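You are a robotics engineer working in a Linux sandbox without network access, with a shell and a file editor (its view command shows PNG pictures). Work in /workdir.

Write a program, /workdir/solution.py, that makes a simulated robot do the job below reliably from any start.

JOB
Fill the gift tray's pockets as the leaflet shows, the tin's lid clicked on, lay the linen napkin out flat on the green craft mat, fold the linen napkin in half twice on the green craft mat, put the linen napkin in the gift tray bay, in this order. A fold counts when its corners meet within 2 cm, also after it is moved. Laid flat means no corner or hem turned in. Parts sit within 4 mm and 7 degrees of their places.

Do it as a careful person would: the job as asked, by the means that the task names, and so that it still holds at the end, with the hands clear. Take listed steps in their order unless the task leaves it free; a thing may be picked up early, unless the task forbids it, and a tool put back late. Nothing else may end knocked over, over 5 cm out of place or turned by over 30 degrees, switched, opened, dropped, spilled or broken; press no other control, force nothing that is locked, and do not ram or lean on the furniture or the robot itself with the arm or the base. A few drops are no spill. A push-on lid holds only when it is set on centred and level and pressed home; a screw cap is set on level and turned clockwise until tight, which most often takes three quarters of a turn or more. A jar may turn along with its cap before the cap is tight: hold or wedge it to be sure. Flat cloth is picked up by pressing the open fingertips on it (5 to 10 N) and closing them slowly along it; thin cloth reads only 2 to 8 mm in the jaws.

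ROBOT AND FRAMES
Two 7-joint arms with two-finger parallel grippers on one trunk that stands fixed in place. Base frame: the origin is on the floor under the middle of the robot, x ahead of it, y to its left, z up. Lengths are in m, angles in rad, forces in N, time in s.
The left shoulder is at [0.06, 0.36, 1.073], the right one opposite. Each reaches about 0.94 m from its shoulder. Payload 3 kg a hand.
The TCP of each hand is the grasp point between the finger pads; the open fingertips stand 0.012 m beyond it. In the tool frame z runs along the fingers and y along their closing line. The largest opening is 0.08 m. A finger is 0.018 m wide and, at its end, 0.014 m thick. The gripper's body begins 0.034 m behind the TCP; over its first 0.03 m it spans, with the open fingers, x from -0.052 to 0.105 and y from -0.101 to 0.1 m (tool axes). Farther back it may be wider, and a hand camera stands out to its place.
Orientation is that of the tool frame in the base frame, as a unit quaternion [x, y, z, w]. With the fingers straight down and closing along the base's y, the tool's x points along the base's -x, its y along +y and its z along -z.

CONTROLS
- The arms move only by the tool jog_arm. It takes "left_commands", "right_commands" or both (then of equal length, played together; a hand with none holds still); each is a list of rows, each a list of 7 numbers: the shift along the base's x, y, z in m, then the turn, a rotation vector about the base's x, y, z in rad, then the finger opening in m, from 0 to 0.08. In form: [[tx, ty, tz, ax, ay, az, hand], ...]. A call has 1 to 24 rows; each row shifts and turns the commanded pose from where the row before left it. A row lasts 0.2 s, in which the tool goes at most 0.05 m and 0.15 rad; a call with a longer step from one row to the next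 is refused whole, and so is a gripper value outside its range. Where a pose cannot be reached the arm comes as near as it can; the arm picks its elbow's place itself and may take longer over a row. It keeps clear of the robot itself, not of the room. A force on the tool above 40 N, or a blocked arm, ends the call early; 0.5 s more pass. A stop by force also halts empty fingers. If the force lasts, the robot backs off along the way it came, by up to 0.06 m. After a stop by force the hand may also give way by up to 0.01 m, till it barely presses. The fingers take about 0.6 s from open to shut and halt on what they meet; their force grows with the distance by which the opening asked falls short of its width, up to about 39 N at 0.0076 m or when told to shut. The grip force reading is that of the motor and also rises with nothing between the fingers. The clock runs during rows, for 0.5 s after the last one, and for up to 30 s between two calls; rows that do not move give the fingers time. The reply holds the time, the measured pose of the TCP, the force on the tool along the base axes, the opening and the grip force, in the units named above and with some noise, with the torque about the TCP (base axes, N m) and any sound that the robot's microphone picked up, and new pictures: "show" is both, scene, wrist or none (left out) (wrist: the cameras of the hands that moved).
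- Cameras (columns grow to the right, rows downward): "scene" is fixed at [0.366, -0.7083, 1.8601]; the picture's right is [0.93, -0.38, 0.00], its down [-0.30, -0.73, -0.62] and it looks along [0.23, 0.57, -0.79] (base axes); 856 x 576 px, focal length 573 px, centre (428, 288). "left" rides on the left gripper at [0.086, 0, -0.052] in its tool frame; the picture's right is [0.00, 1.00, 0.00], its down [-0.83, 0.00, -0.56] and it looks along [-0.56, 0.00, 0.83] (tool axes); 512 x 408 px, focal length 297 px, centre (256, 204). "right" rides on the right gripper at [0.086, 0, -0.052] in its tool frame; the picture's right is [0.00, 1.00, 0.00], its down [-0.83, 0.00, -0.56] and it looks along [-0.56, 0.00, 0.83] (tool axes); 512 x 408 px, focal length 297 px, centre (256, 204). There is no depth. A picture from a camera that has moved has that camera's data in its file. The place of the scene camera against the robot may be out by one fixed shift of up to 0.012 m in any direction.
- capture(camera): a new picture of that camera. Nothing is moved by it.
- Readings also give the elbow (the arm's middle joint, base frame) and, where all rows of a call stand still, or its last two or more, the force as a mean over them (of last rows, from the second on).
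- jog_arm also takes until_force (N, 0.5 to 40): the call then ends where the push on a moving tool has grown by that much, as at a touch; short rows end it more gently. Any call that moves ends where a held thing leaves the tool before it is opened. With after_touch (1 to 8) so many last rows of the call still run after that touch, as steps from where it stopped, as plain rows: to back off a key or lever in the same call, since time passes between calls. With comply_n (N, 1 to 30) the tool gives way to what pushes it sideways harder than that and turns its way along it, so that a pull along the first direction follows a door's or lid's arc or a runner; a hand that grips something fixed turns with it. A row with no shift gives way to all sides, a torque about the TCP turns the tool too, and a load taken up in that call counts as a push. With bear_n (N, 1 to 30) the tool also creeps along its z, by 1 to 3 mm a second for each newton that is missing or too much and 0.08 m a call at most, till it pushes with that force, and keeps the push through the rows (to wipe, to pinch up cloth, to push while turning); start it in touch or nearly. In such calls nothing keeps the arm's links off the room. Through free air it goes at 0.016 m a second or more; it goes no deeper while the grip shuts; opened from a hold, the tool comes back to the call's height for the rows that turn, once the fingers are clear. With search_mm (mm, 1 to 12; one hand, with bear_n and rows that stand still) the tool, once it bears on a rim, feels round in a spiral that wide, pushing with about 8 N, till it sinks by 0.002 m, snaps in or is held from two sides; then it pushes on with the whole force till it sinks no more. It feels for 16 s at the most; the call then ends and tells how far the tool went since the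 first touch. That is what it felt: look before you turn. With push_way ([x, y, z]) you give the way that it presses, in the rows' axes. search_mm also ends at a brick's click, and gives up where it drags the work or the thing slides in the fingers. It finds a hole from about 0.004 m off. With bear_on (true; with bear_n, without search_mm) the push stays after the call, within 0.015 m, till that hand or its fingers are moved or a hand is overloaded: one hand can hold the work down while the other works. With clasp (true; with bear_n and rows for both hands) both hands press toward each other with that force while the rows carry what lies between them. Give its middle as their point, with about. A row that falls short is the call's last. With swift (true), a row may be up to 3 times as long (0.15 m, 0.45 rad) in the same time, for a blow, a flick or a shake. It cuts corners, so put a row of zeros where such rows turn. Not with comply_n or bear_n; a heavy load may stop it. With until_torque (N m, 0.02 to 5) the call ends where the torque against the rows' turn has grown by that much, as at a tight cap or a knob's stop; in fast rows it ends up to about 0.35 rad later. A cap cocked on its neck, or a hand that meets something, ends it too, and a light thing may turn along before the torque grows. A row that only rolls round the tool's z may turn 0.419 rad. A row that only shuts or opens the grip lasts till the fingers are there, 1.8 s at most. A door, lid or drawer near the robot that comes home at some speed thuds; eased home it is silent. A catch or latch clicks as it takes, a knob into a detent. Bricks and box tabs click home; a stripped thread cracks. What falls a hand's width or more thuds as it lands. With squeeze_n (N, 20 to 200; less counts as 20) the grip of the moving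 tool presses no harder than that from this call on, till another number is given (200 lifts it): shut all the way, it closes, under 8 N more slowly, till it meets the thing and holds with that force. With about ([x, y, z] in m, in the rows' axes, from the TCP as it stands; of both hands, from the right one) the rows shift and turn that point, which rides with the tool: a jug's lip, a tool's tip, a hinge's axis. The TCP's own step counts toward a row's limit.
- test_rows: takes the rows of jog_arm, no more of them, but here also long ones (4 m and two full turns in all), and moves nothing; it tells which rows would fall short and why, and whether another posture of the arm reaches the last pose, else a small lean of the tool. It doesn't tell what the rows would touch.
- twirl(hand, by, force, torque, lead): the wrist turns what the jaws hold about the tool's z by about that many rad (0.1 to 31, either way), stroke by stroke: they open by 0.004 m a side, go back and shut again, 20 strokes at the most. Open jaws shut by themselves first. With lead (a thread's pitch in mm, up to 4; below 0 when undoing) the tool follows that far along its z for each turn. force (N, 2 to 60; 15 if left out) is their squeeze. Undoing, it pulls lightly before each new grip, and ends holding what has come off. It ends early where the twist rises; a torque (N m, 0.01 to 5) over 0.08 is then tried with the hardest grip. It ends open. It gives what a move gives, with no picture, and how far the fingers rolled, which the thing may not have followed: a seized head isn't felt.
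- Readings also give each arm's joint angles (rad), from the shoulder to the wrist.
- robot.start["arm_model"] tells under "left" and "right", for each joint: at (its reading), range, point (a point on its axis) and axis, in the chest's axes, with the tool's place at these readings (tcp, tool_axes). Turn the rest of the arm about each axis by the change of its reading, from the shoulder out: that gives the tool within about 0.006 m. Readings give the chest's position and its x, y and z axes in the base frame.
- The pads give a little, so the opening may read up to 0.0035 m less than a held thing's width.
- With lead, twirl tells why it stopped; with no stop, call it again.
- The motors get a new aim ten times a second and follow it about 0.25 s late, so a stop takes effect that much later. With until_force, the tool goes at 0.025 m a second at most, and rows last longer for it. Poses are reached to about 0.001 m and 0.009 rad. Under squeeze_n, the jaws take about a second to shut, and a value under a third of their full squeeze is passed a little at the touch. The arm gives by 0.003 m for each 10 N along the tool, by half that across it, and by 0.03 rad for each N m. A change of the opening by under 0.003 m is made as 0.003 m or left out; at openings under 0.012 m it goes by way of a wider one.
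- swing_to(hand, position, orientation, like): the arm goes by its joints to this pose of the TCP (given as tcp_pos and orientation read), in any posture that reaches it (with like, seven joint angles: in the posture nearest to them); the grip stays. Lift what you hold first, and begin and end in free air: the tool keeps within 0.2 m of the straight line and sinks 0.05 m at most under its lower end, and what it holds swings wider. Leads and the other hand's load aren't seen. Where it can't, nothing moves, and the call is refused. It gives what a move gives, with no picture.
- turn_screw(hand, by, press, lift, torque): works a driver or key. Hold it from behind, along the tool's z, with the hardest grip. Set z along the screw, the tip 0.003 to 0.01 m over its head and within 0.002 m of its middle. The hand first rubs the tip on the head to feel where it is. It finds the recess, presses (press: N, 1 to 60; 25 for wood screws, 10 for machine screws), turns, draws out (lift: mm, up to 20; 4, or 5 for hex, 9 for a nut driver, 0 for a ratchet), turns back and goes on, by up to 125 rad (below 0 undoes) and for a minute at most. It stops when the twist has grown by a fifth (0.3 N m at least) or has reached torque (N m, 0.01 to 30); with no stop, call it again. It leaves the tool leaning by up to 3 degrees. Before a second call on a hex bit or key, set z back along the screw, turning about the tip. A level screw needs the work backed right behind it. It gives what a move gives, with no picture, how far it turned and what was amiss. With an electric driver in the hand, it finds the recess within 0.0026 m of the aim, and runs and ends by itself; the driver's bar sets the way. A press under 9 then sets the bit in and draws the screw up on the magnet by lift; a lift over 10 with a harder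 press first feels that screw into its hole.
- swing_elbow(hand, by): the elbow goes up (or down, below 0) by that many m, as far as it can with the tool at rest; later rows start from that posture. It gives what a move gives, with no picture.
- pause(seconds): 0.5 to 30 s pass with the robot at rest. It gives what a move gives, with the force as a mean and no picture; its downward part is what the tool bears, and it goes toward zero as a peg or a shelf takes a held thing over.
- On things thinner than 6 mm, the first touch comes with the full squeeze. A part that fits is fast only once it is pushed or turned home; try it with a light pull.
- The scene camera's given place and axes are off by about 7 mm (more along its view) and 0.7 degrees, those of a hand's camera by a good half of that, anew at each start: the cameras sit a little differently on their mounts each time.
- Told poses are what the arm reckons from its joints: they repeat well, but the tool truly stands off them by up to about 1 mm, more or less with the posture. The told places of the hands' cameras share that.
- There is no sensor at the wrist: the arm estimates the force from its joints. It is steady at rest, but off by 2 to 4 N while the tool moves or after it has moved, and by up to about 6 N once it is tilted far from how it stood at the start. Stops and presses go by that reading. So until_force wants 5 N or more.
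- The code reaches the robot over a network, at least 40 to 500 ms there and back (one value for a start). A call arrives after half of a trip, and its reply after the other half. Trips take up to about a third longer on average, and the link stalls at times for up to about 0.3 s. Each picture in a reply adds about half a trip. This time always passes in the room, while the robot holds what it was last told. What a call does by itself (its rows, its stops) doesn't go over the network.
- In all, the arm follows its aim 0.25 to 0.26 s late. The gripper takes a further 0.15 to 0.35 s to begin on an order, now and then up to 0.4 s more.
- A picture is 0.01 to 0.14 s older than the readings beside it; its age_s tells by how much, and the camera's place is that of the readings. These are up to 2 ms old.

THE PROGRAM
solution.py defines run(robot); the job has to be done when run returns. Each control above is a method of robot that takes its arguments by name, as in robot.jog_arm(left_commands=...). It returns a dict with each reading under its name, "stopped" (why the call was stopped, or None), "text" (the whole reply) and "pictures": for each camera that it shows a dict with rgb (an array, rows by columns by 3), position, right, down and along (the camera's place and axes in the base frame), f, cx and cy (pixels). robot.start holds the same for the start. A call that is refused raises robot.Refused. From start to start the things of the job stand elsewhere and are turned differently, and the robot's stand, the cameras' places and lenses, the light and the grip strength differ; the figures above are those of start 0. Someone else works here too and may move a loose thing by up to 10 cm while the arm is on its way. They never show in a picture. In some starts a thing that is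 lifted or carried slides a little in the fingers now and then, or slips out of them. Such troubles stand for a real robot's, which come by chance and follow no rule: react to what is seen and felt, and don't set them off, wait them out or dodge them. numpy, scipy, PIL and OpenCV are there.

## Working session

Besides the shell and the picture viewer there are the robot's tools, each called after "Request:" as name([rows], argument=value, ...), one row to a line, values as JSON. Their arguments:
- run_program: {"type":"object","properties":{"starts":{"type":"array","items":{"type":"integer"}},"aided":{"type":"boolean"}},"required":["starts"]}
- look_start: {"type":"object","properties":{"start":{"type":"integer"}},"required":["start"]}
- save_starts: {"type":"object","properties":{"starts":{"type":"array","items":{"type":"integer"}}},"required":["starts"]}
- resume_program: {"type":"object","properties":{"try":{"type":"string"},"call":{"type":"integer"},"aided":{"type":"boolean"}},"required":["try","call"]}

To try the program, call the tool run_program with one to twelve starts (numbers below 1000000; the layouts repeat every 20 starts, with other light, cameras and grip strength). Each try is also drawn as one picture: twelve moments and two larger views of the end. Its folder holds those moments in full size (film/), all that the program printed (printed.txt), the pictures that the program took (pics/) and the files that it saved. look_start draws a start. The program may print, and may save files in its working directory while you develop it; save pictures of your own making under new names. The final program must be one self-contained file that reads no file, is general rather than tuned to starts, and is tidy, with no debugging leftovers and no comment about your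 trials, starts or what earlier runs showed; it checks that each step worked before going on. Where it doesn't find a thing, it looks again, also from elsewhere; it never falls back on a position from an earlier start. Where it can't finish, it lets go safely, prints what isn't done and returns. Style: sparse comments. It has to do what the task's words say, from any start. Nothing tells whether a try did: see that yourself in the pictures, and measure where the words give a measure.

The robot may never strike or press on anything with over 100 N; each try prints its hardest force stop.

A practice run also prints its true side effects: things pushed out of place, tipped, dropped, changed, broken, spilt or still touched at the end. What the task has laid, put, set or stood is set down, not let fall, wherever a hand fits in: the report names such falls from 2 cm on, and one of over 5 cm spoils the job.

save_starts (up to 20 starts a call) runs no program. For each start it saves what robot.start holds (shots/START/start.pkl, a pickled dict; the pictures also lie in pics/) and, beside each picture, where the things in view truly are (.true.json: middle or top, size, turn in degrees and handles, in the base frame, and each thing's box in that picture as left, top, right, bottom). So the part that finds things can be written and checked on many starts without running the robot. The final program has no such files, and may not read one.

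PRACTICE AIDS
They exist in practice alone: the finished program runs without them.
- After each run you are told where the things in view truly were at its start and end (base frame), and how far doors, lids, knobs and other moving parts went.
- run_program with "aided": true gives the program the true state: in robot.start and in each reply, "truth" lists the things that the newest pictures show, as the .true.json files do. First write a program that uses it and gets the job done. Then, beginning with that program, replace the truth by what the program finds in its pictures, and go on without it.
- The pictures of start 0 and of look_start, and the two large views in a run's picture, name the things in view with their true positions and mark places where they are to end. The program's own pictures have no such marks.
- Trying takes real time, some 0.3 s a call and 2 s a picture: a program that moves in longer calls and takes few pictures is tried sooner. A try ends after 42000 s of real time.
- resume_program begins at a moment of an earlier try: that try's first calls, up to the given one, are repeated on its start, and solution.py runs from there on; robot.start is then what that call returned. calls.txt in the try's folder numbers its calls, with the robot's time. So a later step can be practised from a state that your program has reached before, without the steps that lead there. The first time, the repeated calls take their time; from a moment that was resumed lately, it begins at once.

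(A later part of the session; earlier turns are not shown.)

```bash
cd /workdir; cat src/see_cloth.py src/see_air.py src/dbg.py src/xlib4.py src/xres.py src/x28.py; cat lg.sh; cat tools.py
```

```text
# ---------------------------------------------------------------- seeing the mat and the napkin

MAT = 0.742
SIDE = 0.335
CORNERS = np.array([(-1, -1), (1, -1), (1, 1), (-1, 1)])


def redness(rgb):
    light = np.log(cv2.GaussianBlur(rgb.astype(np.float32), (0, 0), 0.8) + 4)
    return light[..., 0] - light[..., 1]


def grown(mask, by):
    return cv2.dilate(mask.astype(np.uint8), cv2.getStructuringElement(cv2.MORPH_ELLIPSE, (2 * by + 1,) * 2)) > 0


def biggest(mask, weight=None):
    labels, count = ndimage.label(mask)
    if not count:
        return mask
    return labels == 1 + np.argmax(ndimage.sum(mask if weight is None else weight, labels, range(1, count + 1)))


class Frame:
    """A level rectangle: local x points away from the robot, local y to its left."""

    def __init__(self, centre, yaw, half):
        self.centre, self.yaw, self.half = np.asarray(centre, float), yaw, np.asarray(half, float)
        self.axes = np.array([heading(yaw), across(heading(yaw))])

    def local(self, xy):
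        return (np.asarray(xy, float)[..., :2] - self.centre) @ self.axes.T

    def world(self, xy):
        return self.centre + np.asarray(xy, float) @ self.axes

    def holds(self, xy, margin=0.0):
        return np.all(np.abs(self.local(xy)) <= self.half - margin, axis=-1)


def enclosing(points):
    """The smallest Frame round the points."""
    yaw = wrap(np.radians(cv2.minAreaRect(np.float32(points) * 1000)[2]), np.pi / 2)
    turned = Frame((0, 0), yaw, (0, 0))
    low, high = turned.local(points).min(0), turned.local(points).max(0)
    return Frame(turned.world((low + high) / 2), yaw, (high - low) / 2)


def depth_in(polygon, xy):
    return cv2.pointPolygonTest(np.float32(polygon * 1000), (float(xy[0]) * 1000, float(xy[1]) * 1000), True) / 1000


def green_area(views):
    chart = Chart((0.7, 0.3), np.array([0.55, 0.75]), 0.003)
    green = sum(chart.draw(v, np.float32((redness(v.rgb) < -0.17) & (v.rgb[..., 1] > 0.97 * v.rgb[..., 2])), MAT) for v in views)
    green = biggest(ndimage.binary_opening(green > 0.5, iterations=2))
    return enclosing(chart.xy[green]) if green.sum() > 1000 else None


def napkin_pixels(view, mat, brown):
    red = redness(view.rgb)
    sure = ndimage.binary_opening(red > brown + 0.18, iterations=1)
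    if sure.sum() < 150:
        return None
    level = np.median(red[biggest(sure)])
    sure = ndimage.binary_opening(red > level - 0.17, iterations=1)
    grid = np.stack(np.meshgrid(np.arange(view.size[0]), np.arange(view.size[1])), -1)
    over_mat = mat.holds(view.on_plane(grid, MAT), 0.012)
    mask = sure | (over_mat & (red > level - 0.55)) | (grown(sure, 2) & (red > level - 0.28))
    return ndimage.binary_fill_holes(biggest(mask, sure))


class Outline:
    """The napkin's outline on a level plane, in steps of 2 mm."""
    STEP = 0.002

    def __init__(self, view, mask, z):
        contour = max(cv2.findContours(cv2.resize(mask.astype(np.uint8), None, fx=2, fy=2, interpolation=cv2.INTER_NEAREST),
                                       cv2.RETR_EXTERNAL, cv2.CHAIN_APPROX_NONE)[0], key=len)[:, 0]
        cut = grown(view.clear < 1, 2)[contour[:, 1] // 2, contour[:, 0] // 2]
        pixels = ndimage.gaussian_filter1d((contour - 0.5) / 2, 2.0, axis=0, mode="wrap")
        points = view.on_plane(pixels, z)[:, :2]
        away = norm(points - view.pos[:2], axis=1)
        points = view.pos[:2] + (points - view.pos[:2]) * np.minimum(1, 0.9 / away)[:, None]
        path = np.r_[0, np.cumsum(norm(np.diff(points, axis=0), axis=1))]
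        marks = np.arange(0, path[-1], self.STEP)
        self.points = np.stack([np.interp(marks, path, points[:, i]) for i in (0, 1)], 1)
        self.seen = np.interp(marks, path, 1.0 * (cut | (away > 0.9))) < 0.01
        moments = cv2.moments(np.float32(self.points * 1000))
        self.area = moments["m00"] / 1e6
        self.centre = np.array([moments["m10"], moments["m01"]]) / max(moments["m00"], 1) / 1000
        self.quad = quad = self.quadrangle()
        self.sides = norm(quad - np.roll(quad, 1, 0), axis=1)
        self.skew = norm(quad[1] - quad[3]) - norm(quad[0] - quad[2])
        self.turn = bearing(quad[1] + quad[2] - quad[0] - quad[3])
        self.dent = max(abs(depth_in(quad, p)) for p in self.points)
        self.blunt = norm(self.points - quad[:, None], axis=2).min(1)

    def core(self, depth):
        """The places that lie this far inside the outline, or as far as any does."""
        places = Chart(self.centre, 0.2, 0.006).xy.reshape(-1, 2)
        depths = np.array([depth_in(self.points, xy) for xy in places])
        return places[depths >= min(depth, depths.max())]

    def quadrangle(self):
        """The corners of the four lines that fit the outline: near right, far right, far left, near left."""
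        box = enclosing(self.points)
        local, lines = box.local(self.points), []
        for axis, side in ((1, -1), (0, 1), (1, 1), (0, -1)):
            points = self.points[(np.abs(local[:, 1 - axis]) < 0.85 * box.half[1 - axis]) & (side * local[:, axis] > box.half[axis] - 0.035)]
            if len(points) < 20:
                return box.world(box.half * CORNERS)
            vx, vy, x, y = cv2.fitLine(np.float32(points * 1000), cv2.DIST_L1, 0, 0.01, 0.001).ravel()
            lines.append(np.cross([x / 1000, y / 1000, 1], [vx, vy, 0]))
        crossings = np.cross(np.roll(lines, 1, 0), lines)
        return crossings[:, :2] / crossings[:, 2:]

    def is_oblong(self, length, width, dent, blunt):
        """Whether the sides along x and along y lie within these bounds, straight and with sharp corners."""
        low, high = np.array([width, length] * 2).T
        return bool(np.all((low <= self.sides) & (self.sides <= high)) and self.dent <= dent and self.blunt.max() <= blunt)


# ---------------------------------------------------------------- seeing the napkin hang

PINK = np.array([1.0, -1.5, 0.5])


class Screen:
    """A view redrawn on an upright plane that faces the camera; columns run to the right, rows downward."""
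    STEP = 0.001

    def __init__(self, view, top, depth):
        self.view, self.top = view, np.asarray(top, float)
        self.way = bearing(self.top - view.pos)
        self.axes = np.array([at(-across(heading(self.way)), 0), -UP])
        self.half = int(0.15 / self.STEP)
        cells = np.stack(np.meshgrid(np.arange(2 * self.half + 1), np.arange(depth / self.STEP)), -1)
        pixels = view.project(self.world(cells))
        self.light, self.clear = view.sample(view.light, pixels), view.sample(view.clear, pixels) > 0.99
        red = cv2.GaussianBlur(np.float32(self.light @ PINK), (0, 0), 1.2) - np.quantile(view.light[:200] @ PINK, 0.35)
        sure = biggest(ndimage.binary_opening(self.clear & (red > 0.33), iterations=2))
        faint = ndimage.binary_opening(red > 0.08) & ~grown(sure, 4)
        self.cloth = biggest(self.clear & grown(sure, 60) & ((red > 0.16) | faint | ((red > 0.08) & (red > 0.45 * ndimage.maximum_filter(red, 5)))), sure)

    def world(self, cells):
        return self.top + (np.asarray(cells, float) - [self.half, 0]) * self.STEP @ self.axes

    def cell(self, point):
        ray, normal = point - self.view.pos, at(heading(self.way), 0)
        point = self.view.pos + ray * ((self.top - self.view.pos) @ normal) / (ray @ normal)
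        return self.axes @ (point - self.top) / self.STEP + [self.half, 0]

    def lowest(self):
        """The lowest point of the cloth and the cloth's width 2.5 cm above it, or None."""
        rows, columns = np.nonzero(self.cloth)
        if len(rows) < 400:
            return None
        tip = np.array([columns[rows >= rows.max() - 1].mean(), rows.max()])
        return self.world(tip), self.STEP * np.sum((rows == rows.max() - 25) & (np.abs(columns - tip[0]) < 50))

    def hems(self):
        """The lower edges of the hanging layers, as cells from left to right: they are lit above and shaded or empty below."""
        body = ndimage.binary_fill_holes(ndimage.binary_closing(np.pad(self.cloth, 4, "edge"), iterations=3)[4:-4, 4:-4])
        inside = ndimage.distance_transform_edt(body)
        down, right = np.where(inside > 2.5, np.gradient(cv2.GaussianBlur(self.light[..., 0], (0, 0), 1.1)),
                               np.gradient(cv2.GaussianBlur(np.float32(body), (0, 0), 1.3) / 2))
        edge = (-down > 0.022) & (-down > 0.75 * np.abs(right)) & (down == ndimage.minimum_filter1d(down, 5, 0)) & ~grown(~self.clear, 3)
        labels, count = ndimage.label(grown(edge, 2))
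        hems = []
        for label in range(1, count + 1):
            rows, columns = np.nonzero(edge & (labels == label))
            if np.ptp(columns) >= 9 and -down[rows, columns].min() > 0.045:
                hems.append(np.array([[c, rows[columns == c].min()] for c in np.unique(columns)], float))
        return hems, inside * self.STEP

    def flaps(self):
        """Corners at which a lower edge begins, the likeliest first: place, direction of the edge, depth in the outline."""
        hems, inside = self.hems()
        found = []
        for hem in hems:
            top = int(np.argmin(ndimage.gaussian_filter1d(hem[:, 1], 2, mode="nearest")))
            runs = [hem, hem[::-1]]
            if min(hem[0, 1], hem[-1, 1]) > hem[top, 1] + 4 and 9 < top < len(hem) - 10:
                runs = [hem[top:], hem[top::-1]]
            for run in runs:
                near = run[norm(run - run[0], axis=1) < 26]
                way = unit([1, np.polyfit(*near[len(near) // 6:].T, 1)[0]]) * np.sign(run[-1, 0] - run[0, 0]) if len(near) > 6 else -UP[1:]
                if way[1] > -0.2:
                    tip = run[0] - way
                    found.append((self.world(tip), way @ self.axes, inside[int(run[0, 1]), int(run[0, 0])]))
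        return sorted(found, key=lambda f: -f[0][2] - min(f[2], 0.008))


def crossing(screens, points):
    """The point nearest to the rays through points on the screens, and the worst miss."""
    rays = [(s.view.pos, np.eye(3) - np.outer(*[unit(p - s.view.pos)] * 2)) for s, p in zip(screens, points)]
    point = np.linalg.solve(sum(m for _, m in rays), sum(m @ eye for eye, m in rays))
    return point, max(norm(m @ (point - eye)) for eye, m in rays)


def hanging_tip(screens):
    """The lowest tip of the cloth and the bearing along which it lies, or None."""
    found = [(s, *low) for s in screens if (low := s.lowest())]
    if len(found) < 2:
        return None
    tip, _ = crossing([f[0] for f in found], [f[1] for f in found])
    tip[2] = min(s.view.pos[2] + (p - s.view.pos)[2] * norm((tip - s.view.pos)[:2]) / norm((p - s.view.pos)[:2]) for s, p, _ in found)
    ways, widths = np.array([(bearing(tip - s.view.pos), width) for s, _, width in found]).T
    log("widths", widths * 1000)  #DBG
    planes = np.radians(np.arange(0, 180, 5))
    shown = np.hypot(np.abs(np.sin(ways - planes[:, None])), 0.2)
    size = np.clip(shown @ widths / np.sum(shown ** 2, 1), 0.042, 0.062)
    return tip, planes[np.argmin(norm(shown * size[:, None] - widths, axis=1))]


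def outer_corner(screens):
    """The corner of the outermost flap, the way its lower hem runs and the side on which that lies, or None."""
    best, found = -np.inf, None
    for picks in itertools.product(*[s.flaps()[:3] + [None] for s in screens]):
        used = [(s, *pick) for s, pick in zip(screens, picks) if pick]
        sides = {np.sign(hem @ s.axes[0]) for s, _, hem, _ in used}
        if len(used) < 2 or len(sides) > 1 or max(u[3] for u in used) < 0.004:
            continue
        tip, miss = crossing([u[0] for u in used], [u[1] for u in used])
        score = tip[2] + 0.012 * len(used) - 3 * miss
        if miss < 0.001 * len(used) and norm((tip - screens[0].top)[:2]) < 0.13 and score > best:
            normals = np.array([unit(np.cross(p - s.view.pos, hem)) for s, p, hem, _ in used])
            hems = np.array([at(heading(a) * np.cos(d), -np.sin(d)) for a in np.radians(np.arange(0, 360, 4)) for d in np.radians(np.arange(-8, 41, 2))])
            hems = hems[np.all([hems @ s.axes[0] * (hem @ s.axes[0]) > 0 for s, _, hem, _ in used], 0)]
            best, found = score, (tip, hems[np.argmin(norm(hems @ normals.T, axis=1))], sides.pop())
            log("corner", len(used), round(miss * 1000, 1), tip, np.degrees(bearing(found[1])).round(), found[2], [u[3] for u in used])  #DBG
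    return found


# ---------------------------------------------------------------- development only
import time, json, traceback
np.set_printoptions(precision=4, suppress=True, linewidth=200)
_T0 = time.time()
_LOG = open('log.txt', 'w')
_PICS = open('pics.jsonl', 'w')
TRUTH = {}
TAG = ['']
def log(*a):
    print(*a, file=_LOG); _LOG.flush()
def tag(s):
    TAG[0] = s; log('##', s)
def _truth(reply):
    for t in reply.get('truth', []) or []:
        TRUTH[t['name']] = t
def dbg_init(rig):
    _truth(rig.robot.start); rig.ncall = 0
    if 'left_tcp_pos' not in rig.state:
        rig.call('pause', seconds=0.5)
    for h in HANDS:
        rig.grip[h] = 0.0 if rig.state[h + '_finger_force'] > 3 else min(OPEN, rig.width(h))
def dbg_call(rig, control, arguments, reply):
    rig.ncall += 1
    _truth(reply)
    for c, p in (reply.get('pictures') or {}).items():
        n = [t for t in reply.get('truth', []) or [] if t['name'] == 'linen napkin']
        print(json.dumps(dict(call=rig.ncall, cam=c, tag=TAG[0], truth=reply.get('truth'), mount=list(rig.mount.get(c, np.zeros(6))),
              state={k: v for k, v in rig.state.items() if k.startswith(c + '_')})), file=_PICS); _PICS.flush()
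        log(f"{rig.ncall} pic {c}", *([n[0]["own_corners"], n[0]["lies_open"], n[0]["top_z"]] if n and TAG[0] not in NAMES and TAG[0] != "prep" else []))
    if 't' in reply:
        hs = [h for h in HANDS if h + '_commands' in arguments or arguments.get('hand') == h] or HANDS
        opts = {k: v for k, v in arguments.items() if not k.endswith('_commands')}
        extra = [l for l in reply['text'].splitlines() if not l.startswith(('t:', 'left_', 'right_', 'chest', 'left joints allow', 'right joints allow'))]
        log(f"{rig.ncall} t{reply['t']:.1f} w{time.time() - _T0:.0f} {control[:3]}", opts or '',
            *[f"{h[0].upper()} {reply[h + '_tcp_pos']} F{reply[h + '_contact_force']} g{reply[h + '_grip_width']} {reply[h + '_finger_force']}N q{[round(x, 2) for x in reply[h + '_joint angles']]}" for h in hs], *extra)
def own(rig=None):
    return np.array(TRUTH['linen napkin']['own_corners'])
KEYS={0: [0.5045, 0.2239, 1.0019, 0.4455, -0.7401, 1.0078], 1: [0.4825, 0.0552, 1.001, 0.4407, -0.2865, 1.0281], 2: [0.5672, 0.1374, 1.0884, 0.4096, -0.3438, 1.0205], 3: [0.5424, 0.433, 1.0233, 0.4055, -0.0625, 1.0859], 4: [0.6522, 0.1412, 1.0043, 0.4503, -0.3028, 1.0163], 5: [0.5143, 0.1981, 1.0829, 0.4838, -0.2006, 1.0265], 6: [0.608, 0.1616, 1.0622, 0.5004, -0.2942, 0.9942], 7: [0.4968, 0.1637, 1.0355, 0.5921, -0.22, 1.0062], 8: [0.6512, 0.2378, 1.0629, 0.5819, -0.2793, 0.9965], 9: [0.6437, 0.1803, 1.0487, 0.4988, -0.2137, 0.9944], 10: [0.4718, 0.2329, 0.9857, 0.5518, -0.1617, 1.0091], 11: [0.4782, 0.2186, 1.0223, 0.5694, -0.2033, 0.9887], 12: [0.5613, 0.2581, 1.0586, 0.5896, -0.2763, 1.0504], 13: [0.5546, 0.3562, 0.9852, 0.6297, -0.1465, 0.9944], 14: [0.568, 0.2035, 1.0897, 0.6045, -0.2814, 0.995], 15: [0.6053, 0.1941, 1.0828, 0.4809, -0.2229, 1.0728], 16: [0.6344, 0.2862, 1.0479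, 0.4961, -0.2771, 1.0092], 17: [0.5786, 0.2273, 1.0855, 0.5713, -0.245, 1.069], 18: [0.602, 0.3055, 1.054, 0.5494, -0.2562, 1.0914], 19: [0.4819, 0.0565, 1.0174, 0.5727, -0.3296, 1.0744]}
def which(robot):
    v = np.array(robot.start['left_tcp_pos'] + robot.start['right_tcp_pos'])
    return min(KEYS, key=lambda k: np.abs(v - KEYS[k]).sum())
NAMES=dict(tin='candle tin',cup='votive cup',lid='tin lid',candle='votive candle',matchbox='matchbox',vial='sealed scent vial')
def dbg_part(what, part, pose):
    t = TRUTH.get(NAMES[part.name])
    if t is None or pose is None: return log(what, part.name, pose, t and t['centre'])
    c = placed(pose, [[0, 0, part.height / 2]])[0]
    log(what, part.name, 'err', ((c - t['centre']) * 1000).round(1), 'true', t['centre'], t['foot_top_z'], 'tilt', t['tilt'], '' if part.round else round(float(np.degrees(wrap(pose[5] - np.radians(t['yaw']), np.pi))), 1))
import os
V = dict(depth=0.016, depthB=0.017, open=0.075, open2=0.03, swaps=3, b1=0.051, b2=0.08, lenient={}, in1=0.016, in2=0.016, inner=0.035, lift=0.795, wall=4600, again=3600,
         bias=dict(left=0.003, right=-0.001), along=0.0, fill=False, press=0.005, step=0.0065, ease=0.008, hem=0.002)
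ORDER = [3, 13, 0, 10, 8, 5, 1, 9, 14, 4, 11, 6]
def aided(f):
    return lambda *a: f(*a) if 'linen napkin' in TRUTH else None
def mm(x):
    return np.round(np.asarray(x) * 1000).astype(int).tolist()
def dbg_shape(nap, s):
    t = TRUTH.get('linen napkin'); extra = ''
    if t:
        c = own(); d = c[:, :2] - c[:, :2].mean(0); o = c[[int(np.argmax(d @ k)) for k in CORNERS]]
        extra = ('open', t['lies_open'], 'true', mm(norm(o - np.roll(o, 1, 0), axis=1)), mm(norm(o[1] - o[3]) - norm(o[0] - o[2])), 'z', mm(o[:, 2] - MAT), 'top', mm(t['top_z'] - MAT))
        if TAG[0] == 'o': print('=%d' % (100 * t['lies_open']), end=' ')
    log('SHAPE', TAG[0], mm(s.sides), 'skew', mm(s.skew), 'dent %.1f' % (s.dent * 1000), 'blunt', mm(s.blunt), 'area %.3f' % (s.area / SIDE ** 2), 'at', mm(nap.place.local(s.quad[0])), *extra)
def dbg_gaps(ok):
    if 'linen napkin' not in TRUTH: return print(TAG[0], '+' if ok else '-', end=' ')
    c = own(); n = 2 if TAG[0].startswith('o1') else 6; d = sorted(1000 * norm(c[i] - c[j]) for i in range(4) for j in range(i))[n - 1]
    log('GAPS', TAG[0], int(d), ok, mm(c - c.mean(0)), mm(TRUTH['linen napkin']['top_z'] - MAT))
    if not (ok and TAG[0].endswith('b')): print('%s:%d%s' % (TAG[0], d, '+' if ok else '-'), end=' ')
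@aided
def dbg_tip(rig, holder, found):
    c = own(); log('TIP', holder, 'hang', mm(np.sort(rig.pos(holder)[2] - c[:, 2])), found and mm(found[0] - c[np.argmin(c[:, 2])]), found and np.degrees(found[1]))
    if TAG[0] == 'tip right': print('.', end='')
def dbg_take(rig, hand, way):
    if TAG[0] == 'B': print('b%d' % (rig.width(hand) * 1e4), end='')
    log('TAKE', hand, np.degrees(way).round(), rig.width(hand), 'linen napkin' in TRUTH and mm(norm(own() - rig.pos(hand), axis=1).min()))
@aided
def dbg_corner(rig, yaw, found):
    c = own(); c = c[np.argsort(-c[:, 2])]; p = rig.pos('left')
    log('CORNER yaw', np.degrees(yaw).round(), 'B', mm(c[1] - p), 'D', mm(c[2] - p), found and ('err', mm(found[0] - c[1]), round(np.degrees(bearing(found[1]))), int(found[2])))
def dbg_trouble(e):
    log('TROUBLE', TAG[0], e)
    if 'meet' not in str(e) and 'flat' not in str(e): print('!' + TAG[0], str(e)[-16:] if 'early' not in str(e) else str(e)[20:60], end='; ')
def dbg_again(nap):
    print('DONE@%d' % (time.time() - _T0), end=' '); log('DONE')
    return time.time() - _T0 < V['again']
def dbg_lenient():
    if 'linen napkin' not in TRUTH: return False
    c = own(); n = 2 if TAG[0].startswith('o1') else 6
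    return sorted(1000 * norm(c[i] - c[j]) for i in range(4) for j in range(i))[n - 1] < V['lenient'].get(TAG[0][:2], 0)
def guarded(f):
    def run(robot):
        try: f(robot)
        except Trouble as e: log('TROUBLE', e); print('END', TAG[0], str(e)[:80])
        except SystemError: print('WALL')
        except Exception: log(traceback.format_exc()); print(traceback.format_exc()[-400:])
    return run
def begin(robot):
    rig = Rig(robot); packer = Packer(rig); tag('prep'); packer.prepare()
    if V['fill']: packer.fill(); print('filled', end=' ')
    tag('mat'); return Napkin(rig, packer)
def closeups(nap, shape, bay=False):
    rig = nap.rig; t = TAG[0]; tag('V'); q = shape.quad
    try:
        for way, z, lean in ((-0.75 * np.pi, 0.06 + 0.01 * bay, 0.3),):
            yaw = easy_yaw('left', q[2], way, 2 * np.pi); p = at(q[2] + heading(way) * 0.03, MAT + z)
            nap.move(*rig.route('left', p + UP * 0.06, yaw, lean, OPEN), {'left': (p,)}); rig.look('left'); nap.move({'left': (p + UP * 0.08,)})
    except Trouble as e: log('no closeup', e)
    tag(t)
STATES = {
 24: dict(rim=[0.514,-0.1804,0.768,0,0,0.0009], mat=(0.6375,0.3), place=(0.387,0.024), right=[0.00218,0.00216,-0.00031,0.00153,0.00204,0.00697], left=[0.00432,-0.0032,-0.00031,-0.01012,0.00074,-0.00045]),
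 28: dict(rim=[0.5651,-0.1308,0.768,0,0,-0.0016], mat=(0.6855,0.3495), place=(0.435,0.075), right=[0.00157,0.00149,0.00862,0.00381,-0.00082,-0.00082], left=[-0.00285,0.00254,0.00093,-0.00418,0.00215,-0.00632]),
 33: dict(rim=[0.415,0.0696,0.768,0,0,0.0003], mat=(0.537,0.5505), place=(0.333,0.276), right=[-0.0037,-0.0013,-0.0027,0.005,-0.0024,0.0003], left=[0.0009,0.0011,0.0039,-0.0076,0.0043,-0.0076])}
def resume(robot, k, stage='folded'):
    s = STATES[k]; rig = Rig(robot); rig.mount = {h: np.array(s[h]) for h in HANDS}
    packer = Packer(rig); packer.rim = np.array(s['rim'], float); packer.brown = 0.37
    nap = Napkin(rig, packer); nap.mat = Frame(s['mat'], 0.0, (0.2625, 0.287)); nap.place = Frame(s['place'], 0.0, (0, 0))
    nap.spot = np.array([0.48, np.clip(nap.mat.centre[1] - 0.2, 0.12, 0.17)]); nap.stage = stage
    return nap
@guarded
def run(robot):
    V.update(fill=True, lenient=dict(o1=20, o2=30, o3=40), wall=4000, again=0); log(V)
    begin(robot).work()
#!/bin/bash
sed -E 's/ q\[[^]]*\]//g; s/\{.seconds.: 0.5\}//; s/stops so far: [0-9]+, the hardest at [0-9]+ N//; s/hand out of reach, approached as far as the arm can/OOR/; s/ w[0-9]+ jog//' "$@" | cut -c1-${W:-200}
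import json,glob,os,sys,pickle,cv2,numpy as np
from mont import mont
np.set_printoptions(precision=4,suppress=True,linewidth=200)
def loadpic(png):
    p=json.load(open(png[:-4]+'.json')); p['rgb']=cv2.imread(png)[:,:,::-1].copy(); p['file']=png; return p
def pics(run):
    files=sorted([f for f in glob.glob(run+'/pics/*.png') if not os.path.basename(f).startswith('000_')],key=lambda f:int(os.path.basename(f).split('_')[0]))
    meta=[json.loads(l) for l in open(run+'/pics.jsonl')] if os.path.exists(run+'/pics.jsonl') else []
    files=files[len(files)-len(meta):] if meta else files
    return [dict(m,file=f) for f,m in zip(files,meta)]
def load(mods):
    g={}
    src=''.join(open(f'/workdir/src/{m}.py').read() for m in mods)
    g.update(log=lambda *a:None,tag=lambda s:None,dump=lambda *a,**k:None)
    exec(compile(src,'src','exec'),g); return g
def sheet(runs,tags,out,cols=None,scale=0.5,cams=('left','right')):
    F=[];L=[]
    for r in runs:
        for p in pics(r):
            if p['cam'] in cams and (tags is None or any(p['tag']==t or (t.endswith('*') and p['tag'].startswith(t[:-1])) for t in tags)):
                F.append(p['file']);L.append(f"{r.split('start')[-1]} {p['tag']} #{p['call']}{p['cam'][0]}")
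    mont(F,out,cols or 6,scale,L)
if __name__=='__main__':
    runs=sorted(sum([glob.glob('runs/'+x) for x in sys.argv[1].split(',')],[]),key=lambda r:(r.split('_')[0],int(''.join(c for c in r.split('start')[-1].split('_')[0] if c.isdigit()) or 0)))
    sheet(runs,None if sys.argv[2]=='all' else sys.argv[2].split(','),'v/a.png',int(sys.argv[3]),float(sys.argv[4]))
```

```bash
cd /workdir; ls runs | tail -14; df -h . | tail -1; for s in 41 50; do d=$(ls -d runs/051*start$s*); grep -n "in hand vial\|hand vial\|plan vial" $d/log.txt | head -12 | cut -c1-200; done
```

```text
049_start28
050_start28
051_start40
051_start41
051_start43
051_start44
051_start45
051_start46
051_start48
051_start49
051_start50
051_start51
051_start53
051_start54
/dev/vda        252G  2.4G   79G   3% /
286:plan vial [0.6161 0.034  0.     0.     0.     0.027 ]
294:in hand vial 0.7575757575757576 [-0.0786 -0.4687  0.    ]
295:hand vial err [-0.9 -0.1 -0.5] true [0.615, -0.415, 0.771] [0.74, 0.802] tilt 0 
298:in hand vial 0.5185185185185185 [-0.4579 -2.1311  0.    ]
299:hand vial err [-0.9  0.3 -0. ] true [0.615, -0.415, 0.771] [0.74, 0.802] tilt 0 
304:in hand vial 0.0 [-0.3106 -0.5915 -0.1146]
305:hand vial err [-5.2  0.2  2.8] true [0.369, -0.292, 0.846] [0.815, 0.877] tilt 0 
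326:plan vial [0.6161 0.034  0.     0.     0.     0.027 ]
334:in hand vial 0.8571428571428571 [-0.1592 -0.6292  0.    ]
335:hand vial err [-1.   0.4 -0.4] true [0.615, -0.415, 0.771] [0.74, 0.802] tilt 0 
338:in hand vial 0.0 [0.1775 1.3384 0.    ]
339:hand vial err [-6.   0.4  2.9] true [0.615, -0.415, 0.771] [0.74, 0.802] tilt 0 
214:plan vial [0.1438 0.034  0.     0.5236 0.2618 0.027 ]
222:in hand vial 0.7878787878787878 [ 0.8594 -0.8148  0.    ]
223:hand vial err [-1.5 -0.1 -0.6] true [0.683, -0.142, 0.771] [0.74, 0.802] tilt 0 
226:in hand vial 0.0 [-0.7579  0.67    0.    ]
227:hand vial err [-5.5 -2.8  2.3] true [0.683, -0.142, 0.771] [0.74, 0.802] tilt 0 
243:plan vial [0.1439 0.034  0.     0.5236 0.2618 0.027 ]
251:in hand vial 0.8235294117647058 [ 0.7387 -0.4945  0.    ]
252:hand vial err [-1.9 -0.6 -0.4] true [0.683, -0.142, 0.771] [0.74, 0.802] tilt 0 
255:in hand vial 0.0 [-1.0956  1.2752  0.    ]
256:hand vial err [-6.  -4.6  3.6] true [0.683, -0.143, 0.771] [0.74, 0.802] tilt 0 
272:plan vial [0.144  0.034  0.     0.5236 0.2618 0.027 ]
280:in hand vial 0.8857142857142857 [ 1.0232 -1.4475  0.    ]
```

```bash
cd /workdir; cat z3.py an21.py an22.py; cat mock.py | head -80
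```

```text
import sys
from tools import *
# usage: z3.py run:call,run:call ... scale cols
F=[];L=[]
for it in sys.argv[1].split(','):
    r,c=it.split(':'); r=sorted(glob.glob('runs/'+r))[-1]
    P=pics(r)
    for c in c.split('+'):
        p=min(P,key=lambda p:abs(p['call']-int(c))); F.append(p['file']); L.append(f"{r.split('start')[-1]} {p['tag']} #{p['call']}{p['cam'][0]}")
mont(F,'v/a.png',int(sys.argv[3]),float(sys.argv[2]),L)
import sys,re,glob,numpy as np
# error of the placement aim for each part: true part position vs true pocket at the last picture before the first landing
from tools import *
G=load(['core','see_cloth','see_air','see_tray'])
N=dict(tin='candle tin',cup='votive cup',lid='tin lid',candle='votive candle',matchbox='matchbox',vial='sealed scent vial')
for r in sorted(glob.glob('runs/'+sys.argv[1])):
    L=open(r+'/log.txt').read().splitlines(); P=pics(r)
    rim=[float(x) for x in re.search(r'calibrated right \[(.*?)\]',' '.join(L))[1].split()]
    T=[t for p in P for t in p['truth'] or [] if t['name']=='wooden gift tray'][0]
    print(r[-7:],'tray err',np.round((np.array(rim[:2])-T['centre'][:2])*1000,1),'yaw',round(np.degrees(rim[5]),2),'mount',np.round(np.array(rim[6:])*1000,1),end=' | ')
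    tag=''
    for part in N:
        errs=[]; first=None
        for l in L:
            if l.startswith('## '): tag=l[3:]
            if tag==part and l.startswith('hand '+part) and 'err' in l: e=re.search(r'err \[(.*?)\]',l)[1].split(); errs.append(e)
            if tag==part and l.startswith('landed'): first=errs[-1]; break
        print(part,first and ','.join(first[:2]),end=' ')
    print()
import sys,re,glob,numpy as np
from tools import *
from scipy.spatial.transform import Rotation as Rot
N=dict(tin='candle tin',cup='votive cup',lid='tin lid',candle='votive candle',matchbox='matchbox',vial='sealed scent vial')
for r in sorted(sum([glob.glob('runs/'+x) for x in sys.argv[1].split(',')],[])):
    if not os.path.exists(r+'/pics.jsonl'): continue
    base=None; out=[]
    for p in map(json.loads,open(r+'/pics.jsonl')):
        if p['tag'] not in N or p['cam']!='right': continue
        s=p['state']; t=[t for t in p['truth'] or [] if t['name']==N[p['tag']]]
        if s['right_finger_force']<5 or not t or s['right_grip_width']<0.005: base=None; continue
        R=Rot.from_quat(s['right_orientation']); rel=R.inv().apply(np.array(t[0]['centre'])-s['right_tcp_pos'])*1000
        if base is None: base=rel; n=0; continue
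        n+=1
        if n==1 and (np.linalg.norm(rel-base)>2.6 or t[0]['tilt']>2): out.append(f"{p['tag']}#{p['call']} {np.round(rel-base).astype(int)} tilt {t[0]['tilt']}")
    print(r[5:],out)
import sys,os,pickle,json,numpy as np,cv2
from scipy.spatial.transform import Rotation as Rot
class Mock:
    class Refused(Exception): pass
    def __init__(s,k,g):
        s.start=pickle.load(open(f'/workdir/shots/{k}/start.pkl','rb')); s.g=g
        T={}
        for c in('scene','left','right'):
            for t in json.load(open(f'/workdir/shots/{k}/pics/000_{c}.true.json'))['things']: T[t['name']]=t
        s.T=T; T['linen napkin']['lies_open']=1; s.start['truth']=list(T.values()); s.M=np.array(T['green craft mat']['top'][:2])
        s.st={k:v for k,v in s.start.items() if k not in('pictures','arm_model')}; s.st['text']=''
        s.yaw={h:0.0 for h in('left','right')}; s.said=set(); s.C=False; s.pl=None
    def rep(s): return dict(s.st,pictures={},stopped=None)
    def jog_arm(s,**a):
        for h in('left','right'):
            rows=a.get(h+'_commands')
            if rows is None: continue
            assert 1<=len(rows)<=24
            for r in rows:
                m=3 if a.get('swift') else 1
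                assert np.linalg.norm(r[:3])<=0.05*m+1e-9 and np.linalg.norm(r[3:6])<=0.15*m+1e-9 and 0<=r[6]<=0.08,r
                p=np.array(s.st[h+'_tcp_pos'])+r[:3]; R=Rot.from_rotvec(r[3:6])*Rot.from_quat(s.st[h+'_orientation'])
                s.st[h+'_tcp_pos']=p.tolist(); s.st[h+'_orientation']=R.as_quat().tolist(); s.st[h+'_grip_width']=max(r[6],0.003 if s.g['TAG'][0]=='F2' else 0.002)
                y=R.apply([0,1,0]); s.yaw[h]+=s.g['wrap'](np.arctan2(y[1],y[0])-np.pi/2-s.yaw[h])
                q=list(s.st[h+'_joint angles']); q[6]=(s.yaw[h]-s.g['radial'](h,p))*(1 if h=='left' else -1); s.st[h+'_joint angles']=q
                d=s.g['stretch'](h,p,R)
                if h=='right' and p[2]<0.78: s.last=p[:2]
                if (not 0.24<d<0.705 or (not -3.64<q[6]<2.07 and R.apply([0,0,1])[2]<-0.8)) and (s.g['TAG'][0],h) not in s.said: s.said.add((s.g['TAG'][0],h)); print('  !',s.g['TAG'][0],h,p.round(3),round(d,3),round(q[6],2))
        W=[np.array(s.st[h+'_tcp_pos'])-0.19*Rot.from_quat(s.st[h+'_orientation']).apply([0,0,1]) for h in('left','right')]
        if np.linalg.norm(W[0]-W[1])<0.248: print('  ! wrists',s.g['TAG'][0],round(np.linalg.norm(W[0]-W[1]),3),np.round(s.st['left_tcp_pos'],3),np.round(s.st['right_tcp_pos'],3))
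        s.st['t']+=0.5+0.2*len(rows or a.get('left_commands')); return s.rep()
    def pause(s,**a): return s.rep()
    def capture(s,camera):
        R=Rot.from_quat(s.st[camera+'_orientation']); pos=np.array(s.st[camera+'_tcp_pos'])+R.apply([0.086,0,-0.052])
        p=dict(position=pos,right=R.apply([0,1,0]),down=R.apply([-0.829,0,-0.559]),along=R.apply([-0.559,0,0.829]),f=297.,cx=256,cy=204,rgb=np.zeros((408,512,3),np.uint8))
        v=s.g['View'](p); xy=v.on_plane(np.stack(np.meshgrid(np.arange(512),np.arange(408)),-1),0.743)[...,:2]
        im=p['rgb']; im[:]=(180,150,110); im[(np.abs(xy-s.M)<[0.265,0.29]).all(-1)]=(60,90,75)
        g=s.g; t=g['TAG'][0]; H=g['heading']; nap=g['NAP'][0]
        if t.startswith('tip') or t=='B':
            h='left' if t in('B','tip right') else 'right'; A=np.array(s.st[h+'_tcp_pos']); side=s.side; im[:]=(190,185,175)
            u=np.linspace(0,1,61); phi=s.yaw[h]+np.pi-side*3.7+side*u*7.5
            P=A+np.c_[(0.06-0.03*u)[:,None]*H(phi).T,-np.interp(u,[0,.3,.42,.5,.58,.7,1],[.275,.33,.38,.44,.38,.34,.32])]
            for i in sorted(range(60),key=lambda i:((pos-P[i])[:2]@H(phi[i])>0,-i)):
                out=(pos-P[i])[:2]@H(phi[i])>0; k=(1-0.9*u[i]) if out else 0.3
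                cv2.fillConvexPoly(im,np.int32(v.project([A,P[i],P[i+1]])*16),tuple(np.array([170,80,55])*max(k,.3)),cv2.LINE_AA,4)
            s.T['linen napkin']['top_z']=0.75; s.T['linen napkin']['own_corners']=np.array([A,P[0],P[30],P[60]]).tolist(); cv2.imwrite('last.png',im[...,::-1])
        else:
            sq=np.array([[0,0],[1,0],[1,1],[0,1.]]); W=nap.place.world if nap.place else None
            poly=(s.M+[0.02,-0.5]+sq*0.15 if t in('mat','o0','refind') else W([.05,.02]+sq*[.165,.335]) if t=='o1' else W([.0,.003]+sq*[.335,.165])+g['into_reach'](W([.167,.019])) if t in('o1b','X')
                  else W([.08,.1]+sq*.165) if t=='o2' else s.M+[-0.2-0.03*(not s.C),-0.52]+sq*0.167 if t=='o3' else s.M+[0.04,-0.28]+sq*0.167 if t=='o2b' else s.pl.world(sq*.331+[0.002,0.002]-(g['ROUND'][0]==1)*sq[:,::-1]*[0.02,0]) if s.pl else W(sq*.331+[0.002,0.002]-sq[:,::-1]*[0.02,0]))
            m=np.ones(xy.shape[:2],bool); c=poly.mean(0)
            for a,b in zip(poly,np.roll(poly,-1,0)):
                n=np.array([a[1]-b[1],b[0]-a[0]]); m&=((xy-a)@n)*((c-a)@n)>0
            im[m]=(140,68,48)
        return dict(s.rep(),pictures={camera:p})
if __name__=='__main__':
    src=open('/workdir/solution.py').read(); os.chdir('/workdir/mockdir')
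    for k in map(int,sys.argv[1:]):
        g={}; exec(compile(src,'solution','exec'),g); g['NAP']=[]; g['ROUND']=[0]; t0=g['tag']; g['tag']=lambda t,g=g,t0=t0:(t0(t),g['ROUND'].__setitem__(0,g['ROUND'][0]+(t=='o')))
        init=g['Napkin'].__init__
        def ini(self,*a,init=init,g=g): init(self,*a); g['NAP'].append(self)
        g['Napkin'].__init__=ini
        m=Mock(k,g); m.side=[-1,1][k%2]; m.T['linen napkin'].setdefault('own_corners',np.zeros((4,3)).tolist())
        g['Packer'].prepare=lambda self,m=m:(setattr(self,'rim',np.r_[m.M+[-0.12,-0.48],0.768,0,0,0]),setattr(self,'brown',0.37)); g['Packer'].fill=lambda self:None
        g['Packer'].refind_tray=lambda self:None; g['V']['again']=0; sm=g['Napkin'].smooth; sh=g['Napkin'].shove
        g['Napkin'].smooth=lambda self,a,p,d,m=m,sm=sm,g=g:(sm(self,a,p,d),setattr(m,'pl',g['Frame'](p-0.1675,0,(0,0))))
        g['Napkin'].shove=lambda self,*a,m=m,sh=sh,g=g:(sh(self,*a),setattr(m,'C',g['TAG'][0]=='C'))
        print('start',k); g['run'](m); print(' t',round(m.st['t']))
```

```bash
cd /workdir; python3 z3.py '051_start41:293+297+303+337,051_start50:221+225,051_start46:150+200' 0.8 4; grep -n "pic right" runs/051_start41/log.txt | sed -n 1,200p | awk '{print $1}' | tr '\n' ' ' | cut -c1-600; echo; sed -n 286,306p runs/051_start41/log.txt | cut -c1-160
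```

```text
5:3 7:5 9:7 11:9 13:11 15:13 36:23 41:26 45:28 50:31 56:33 65:38 71:40 76:43 80:45 85:48 91:50 100:55 106:57 111:60 115:62 120:65 126:67 136:73 146:78 151:81 155:83 160:86 166:88 175:93 181:95 186:98 190:100 195:103 201:105 209:109 217:113 223:115 232:124 236:127 238:129 245:131 250:134 254:136 259:139 265:141 273:145 282:150 288:152 293:155 297:157 302:160 307:161 317:171 320:173 322:175 328:177 333:180 337:182 341:183 346:188 349:190 351:192 357:194 362:197 366:199 370:200 375:205 378:207 380:209 386:211 391:214 395:216 399:217 404:222 407:224 409:226 415:228 420:231 424:233 428:234 433:239 

plan vial [0.6161 0.034  0.     0.     0.     0.027 ]
151 t172.9 w837 jog  R [0.6149, -0.415, 0.8452] F[-1.1, -0.2, -0.2] g0.0486 0.0N q[0.68, 0.55, -0.77, 2.16, 0.63, 0.67, -0.52] stops so far: 1, the hardest at 4
152 pic right
refind vial 0.9666666666666667
near vial err [-0.7  0.1  0. ] true [0.615, -0.415, 0.771] [0.74, 0.802] tilt 0 
153 t173.9 w842 jog  R [0.6134, -0.4143, 0.8278] F[0.0, -0.5, 0.8] g0.0486 0.0N q[0.67, 0.58, -0.75, 2.16, 0.68, 0.64, -0.56] stops so far: 1, the hardest at 40
154 t176.7 w851 jog {'until_force': 9} R [0.6137, -0.4148, 0.7747] F[-1.2, -0.5, 1.8] g0.0486 0.1N q[0.58, 0.69, -0.63, 2.12, 0.78, 0.56, -0.62] stops so far: 1
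155 pic right
in hand vial 0.7575757575757576 [-0.0786 -0.4687  0.    ]
hand vial err [-0.9 -0.1 -0.5] true [0.615, -0.415, 0.771] [0.74, 0.802] tilt 0 
156 t178.1 w858 jog {'squeeze_n': 200} R [0.6136, -0.4148, 0.775] F[-0.4, -0.9, 1.1] g0.0262 20.7N q[0.58, 0.69, -0.63, 2.12, 0.78, 0.56, -0.62] stops so far: 1
157 pic right
in hand vial 0.5185185185185185 [-0.4579 -2.1311  0.    ]
hand vial err [-0.9  0.3 -0. ] true [0.615, -0.415, 0.771] [0.74, 0.802] tilt 0 
158 t179.4 w869 jog  R [0.6138, -0.4146, 0.8491] F[0.4, 0.5, -0.6] g0.0262 21.3N q[0.71, 0.54, -0.79, 2.17, 0.64, 0.67, -0.53] stops so far: 1, the hardest at 4
159 t182.5 w893 jog  R [0.3675, -0.2916, 0.8495] F[0.4, -0.2, -0.1] g0.0262 21.1N q[1.05, -0.24, -1.0, 2.96, -0.61, 0.36, 0.63] stops so far: 1, the hardest at 
160 pic right
tray [-0.5854  0.7109  3.5949] 0.91
in hand vial 0.0 [-0.3106 -0.5915 -0.1146]
hand vial err [-5.2  0.2  2.8] true [0.369, -0.292, 0.846] [0.815, 0.877] tilt 0 
TROUBLE the vial is not between the fingers
```

View /workdir/v/a.png

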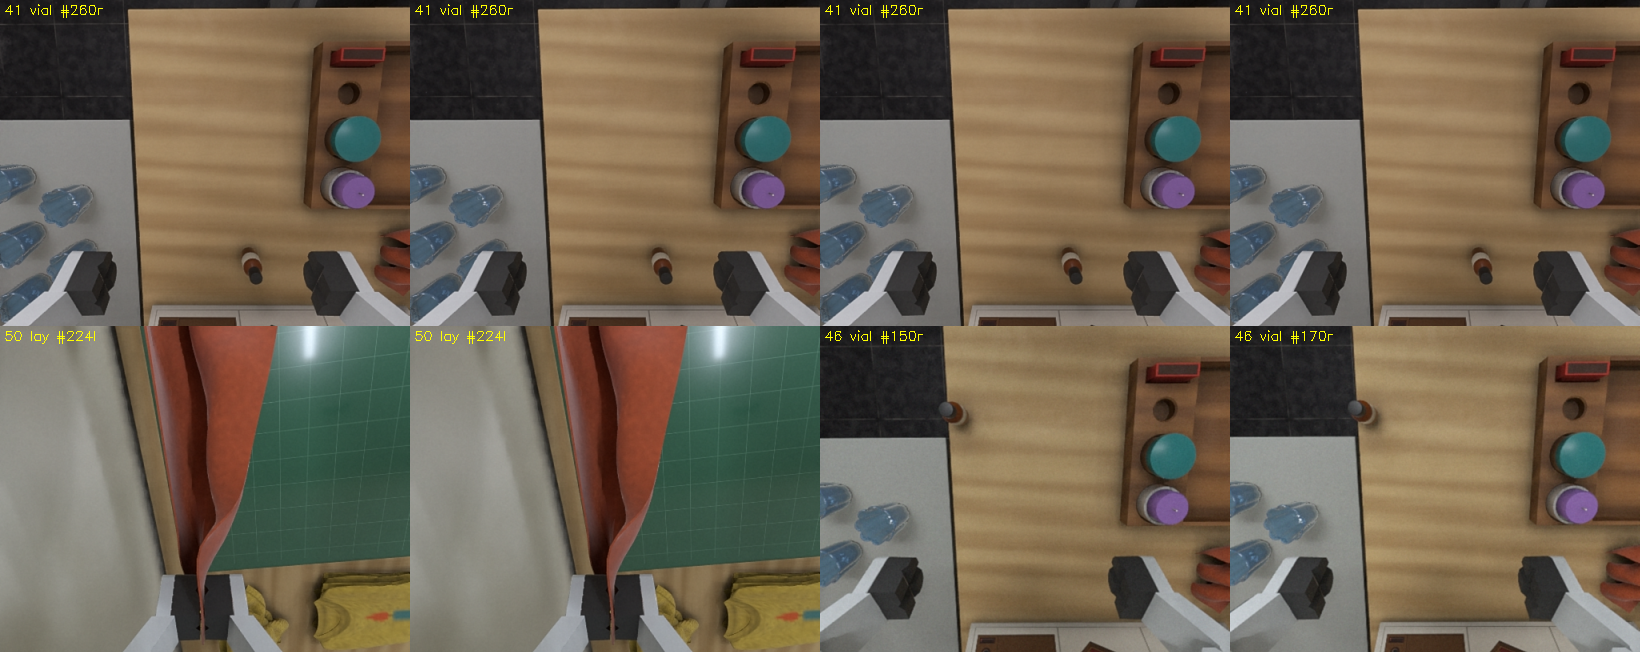

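```bash
cd /workdir; grep -n -B2 "in hand vial" runs/051_start50/log.txt | grep "pic right" | head -4;  python3 z3.py '051_start41:155+157+160,051_start50:115+117,051_start40:140+142+145' 0.8 4; grep -B1 "in hand vial" runs/051_start40/log.txt | head
```

```text
221-115 pic right
225-117 pic right
250-132 pic right
254-134 pic right
115 pic right
in hand vial 0.85 [-0.3584 -0.8151  0.    ]
--
117 pic right
in hand vial 0.7037037037037037 [ 0.5777 -1.134   0.    ]
--
tray [-0.8456  0.289   4.1021] 0.96
in hand vial 0.7037037037037037 [ 0.6568 -2.0609 -0.1146]
--
122 pic right
```

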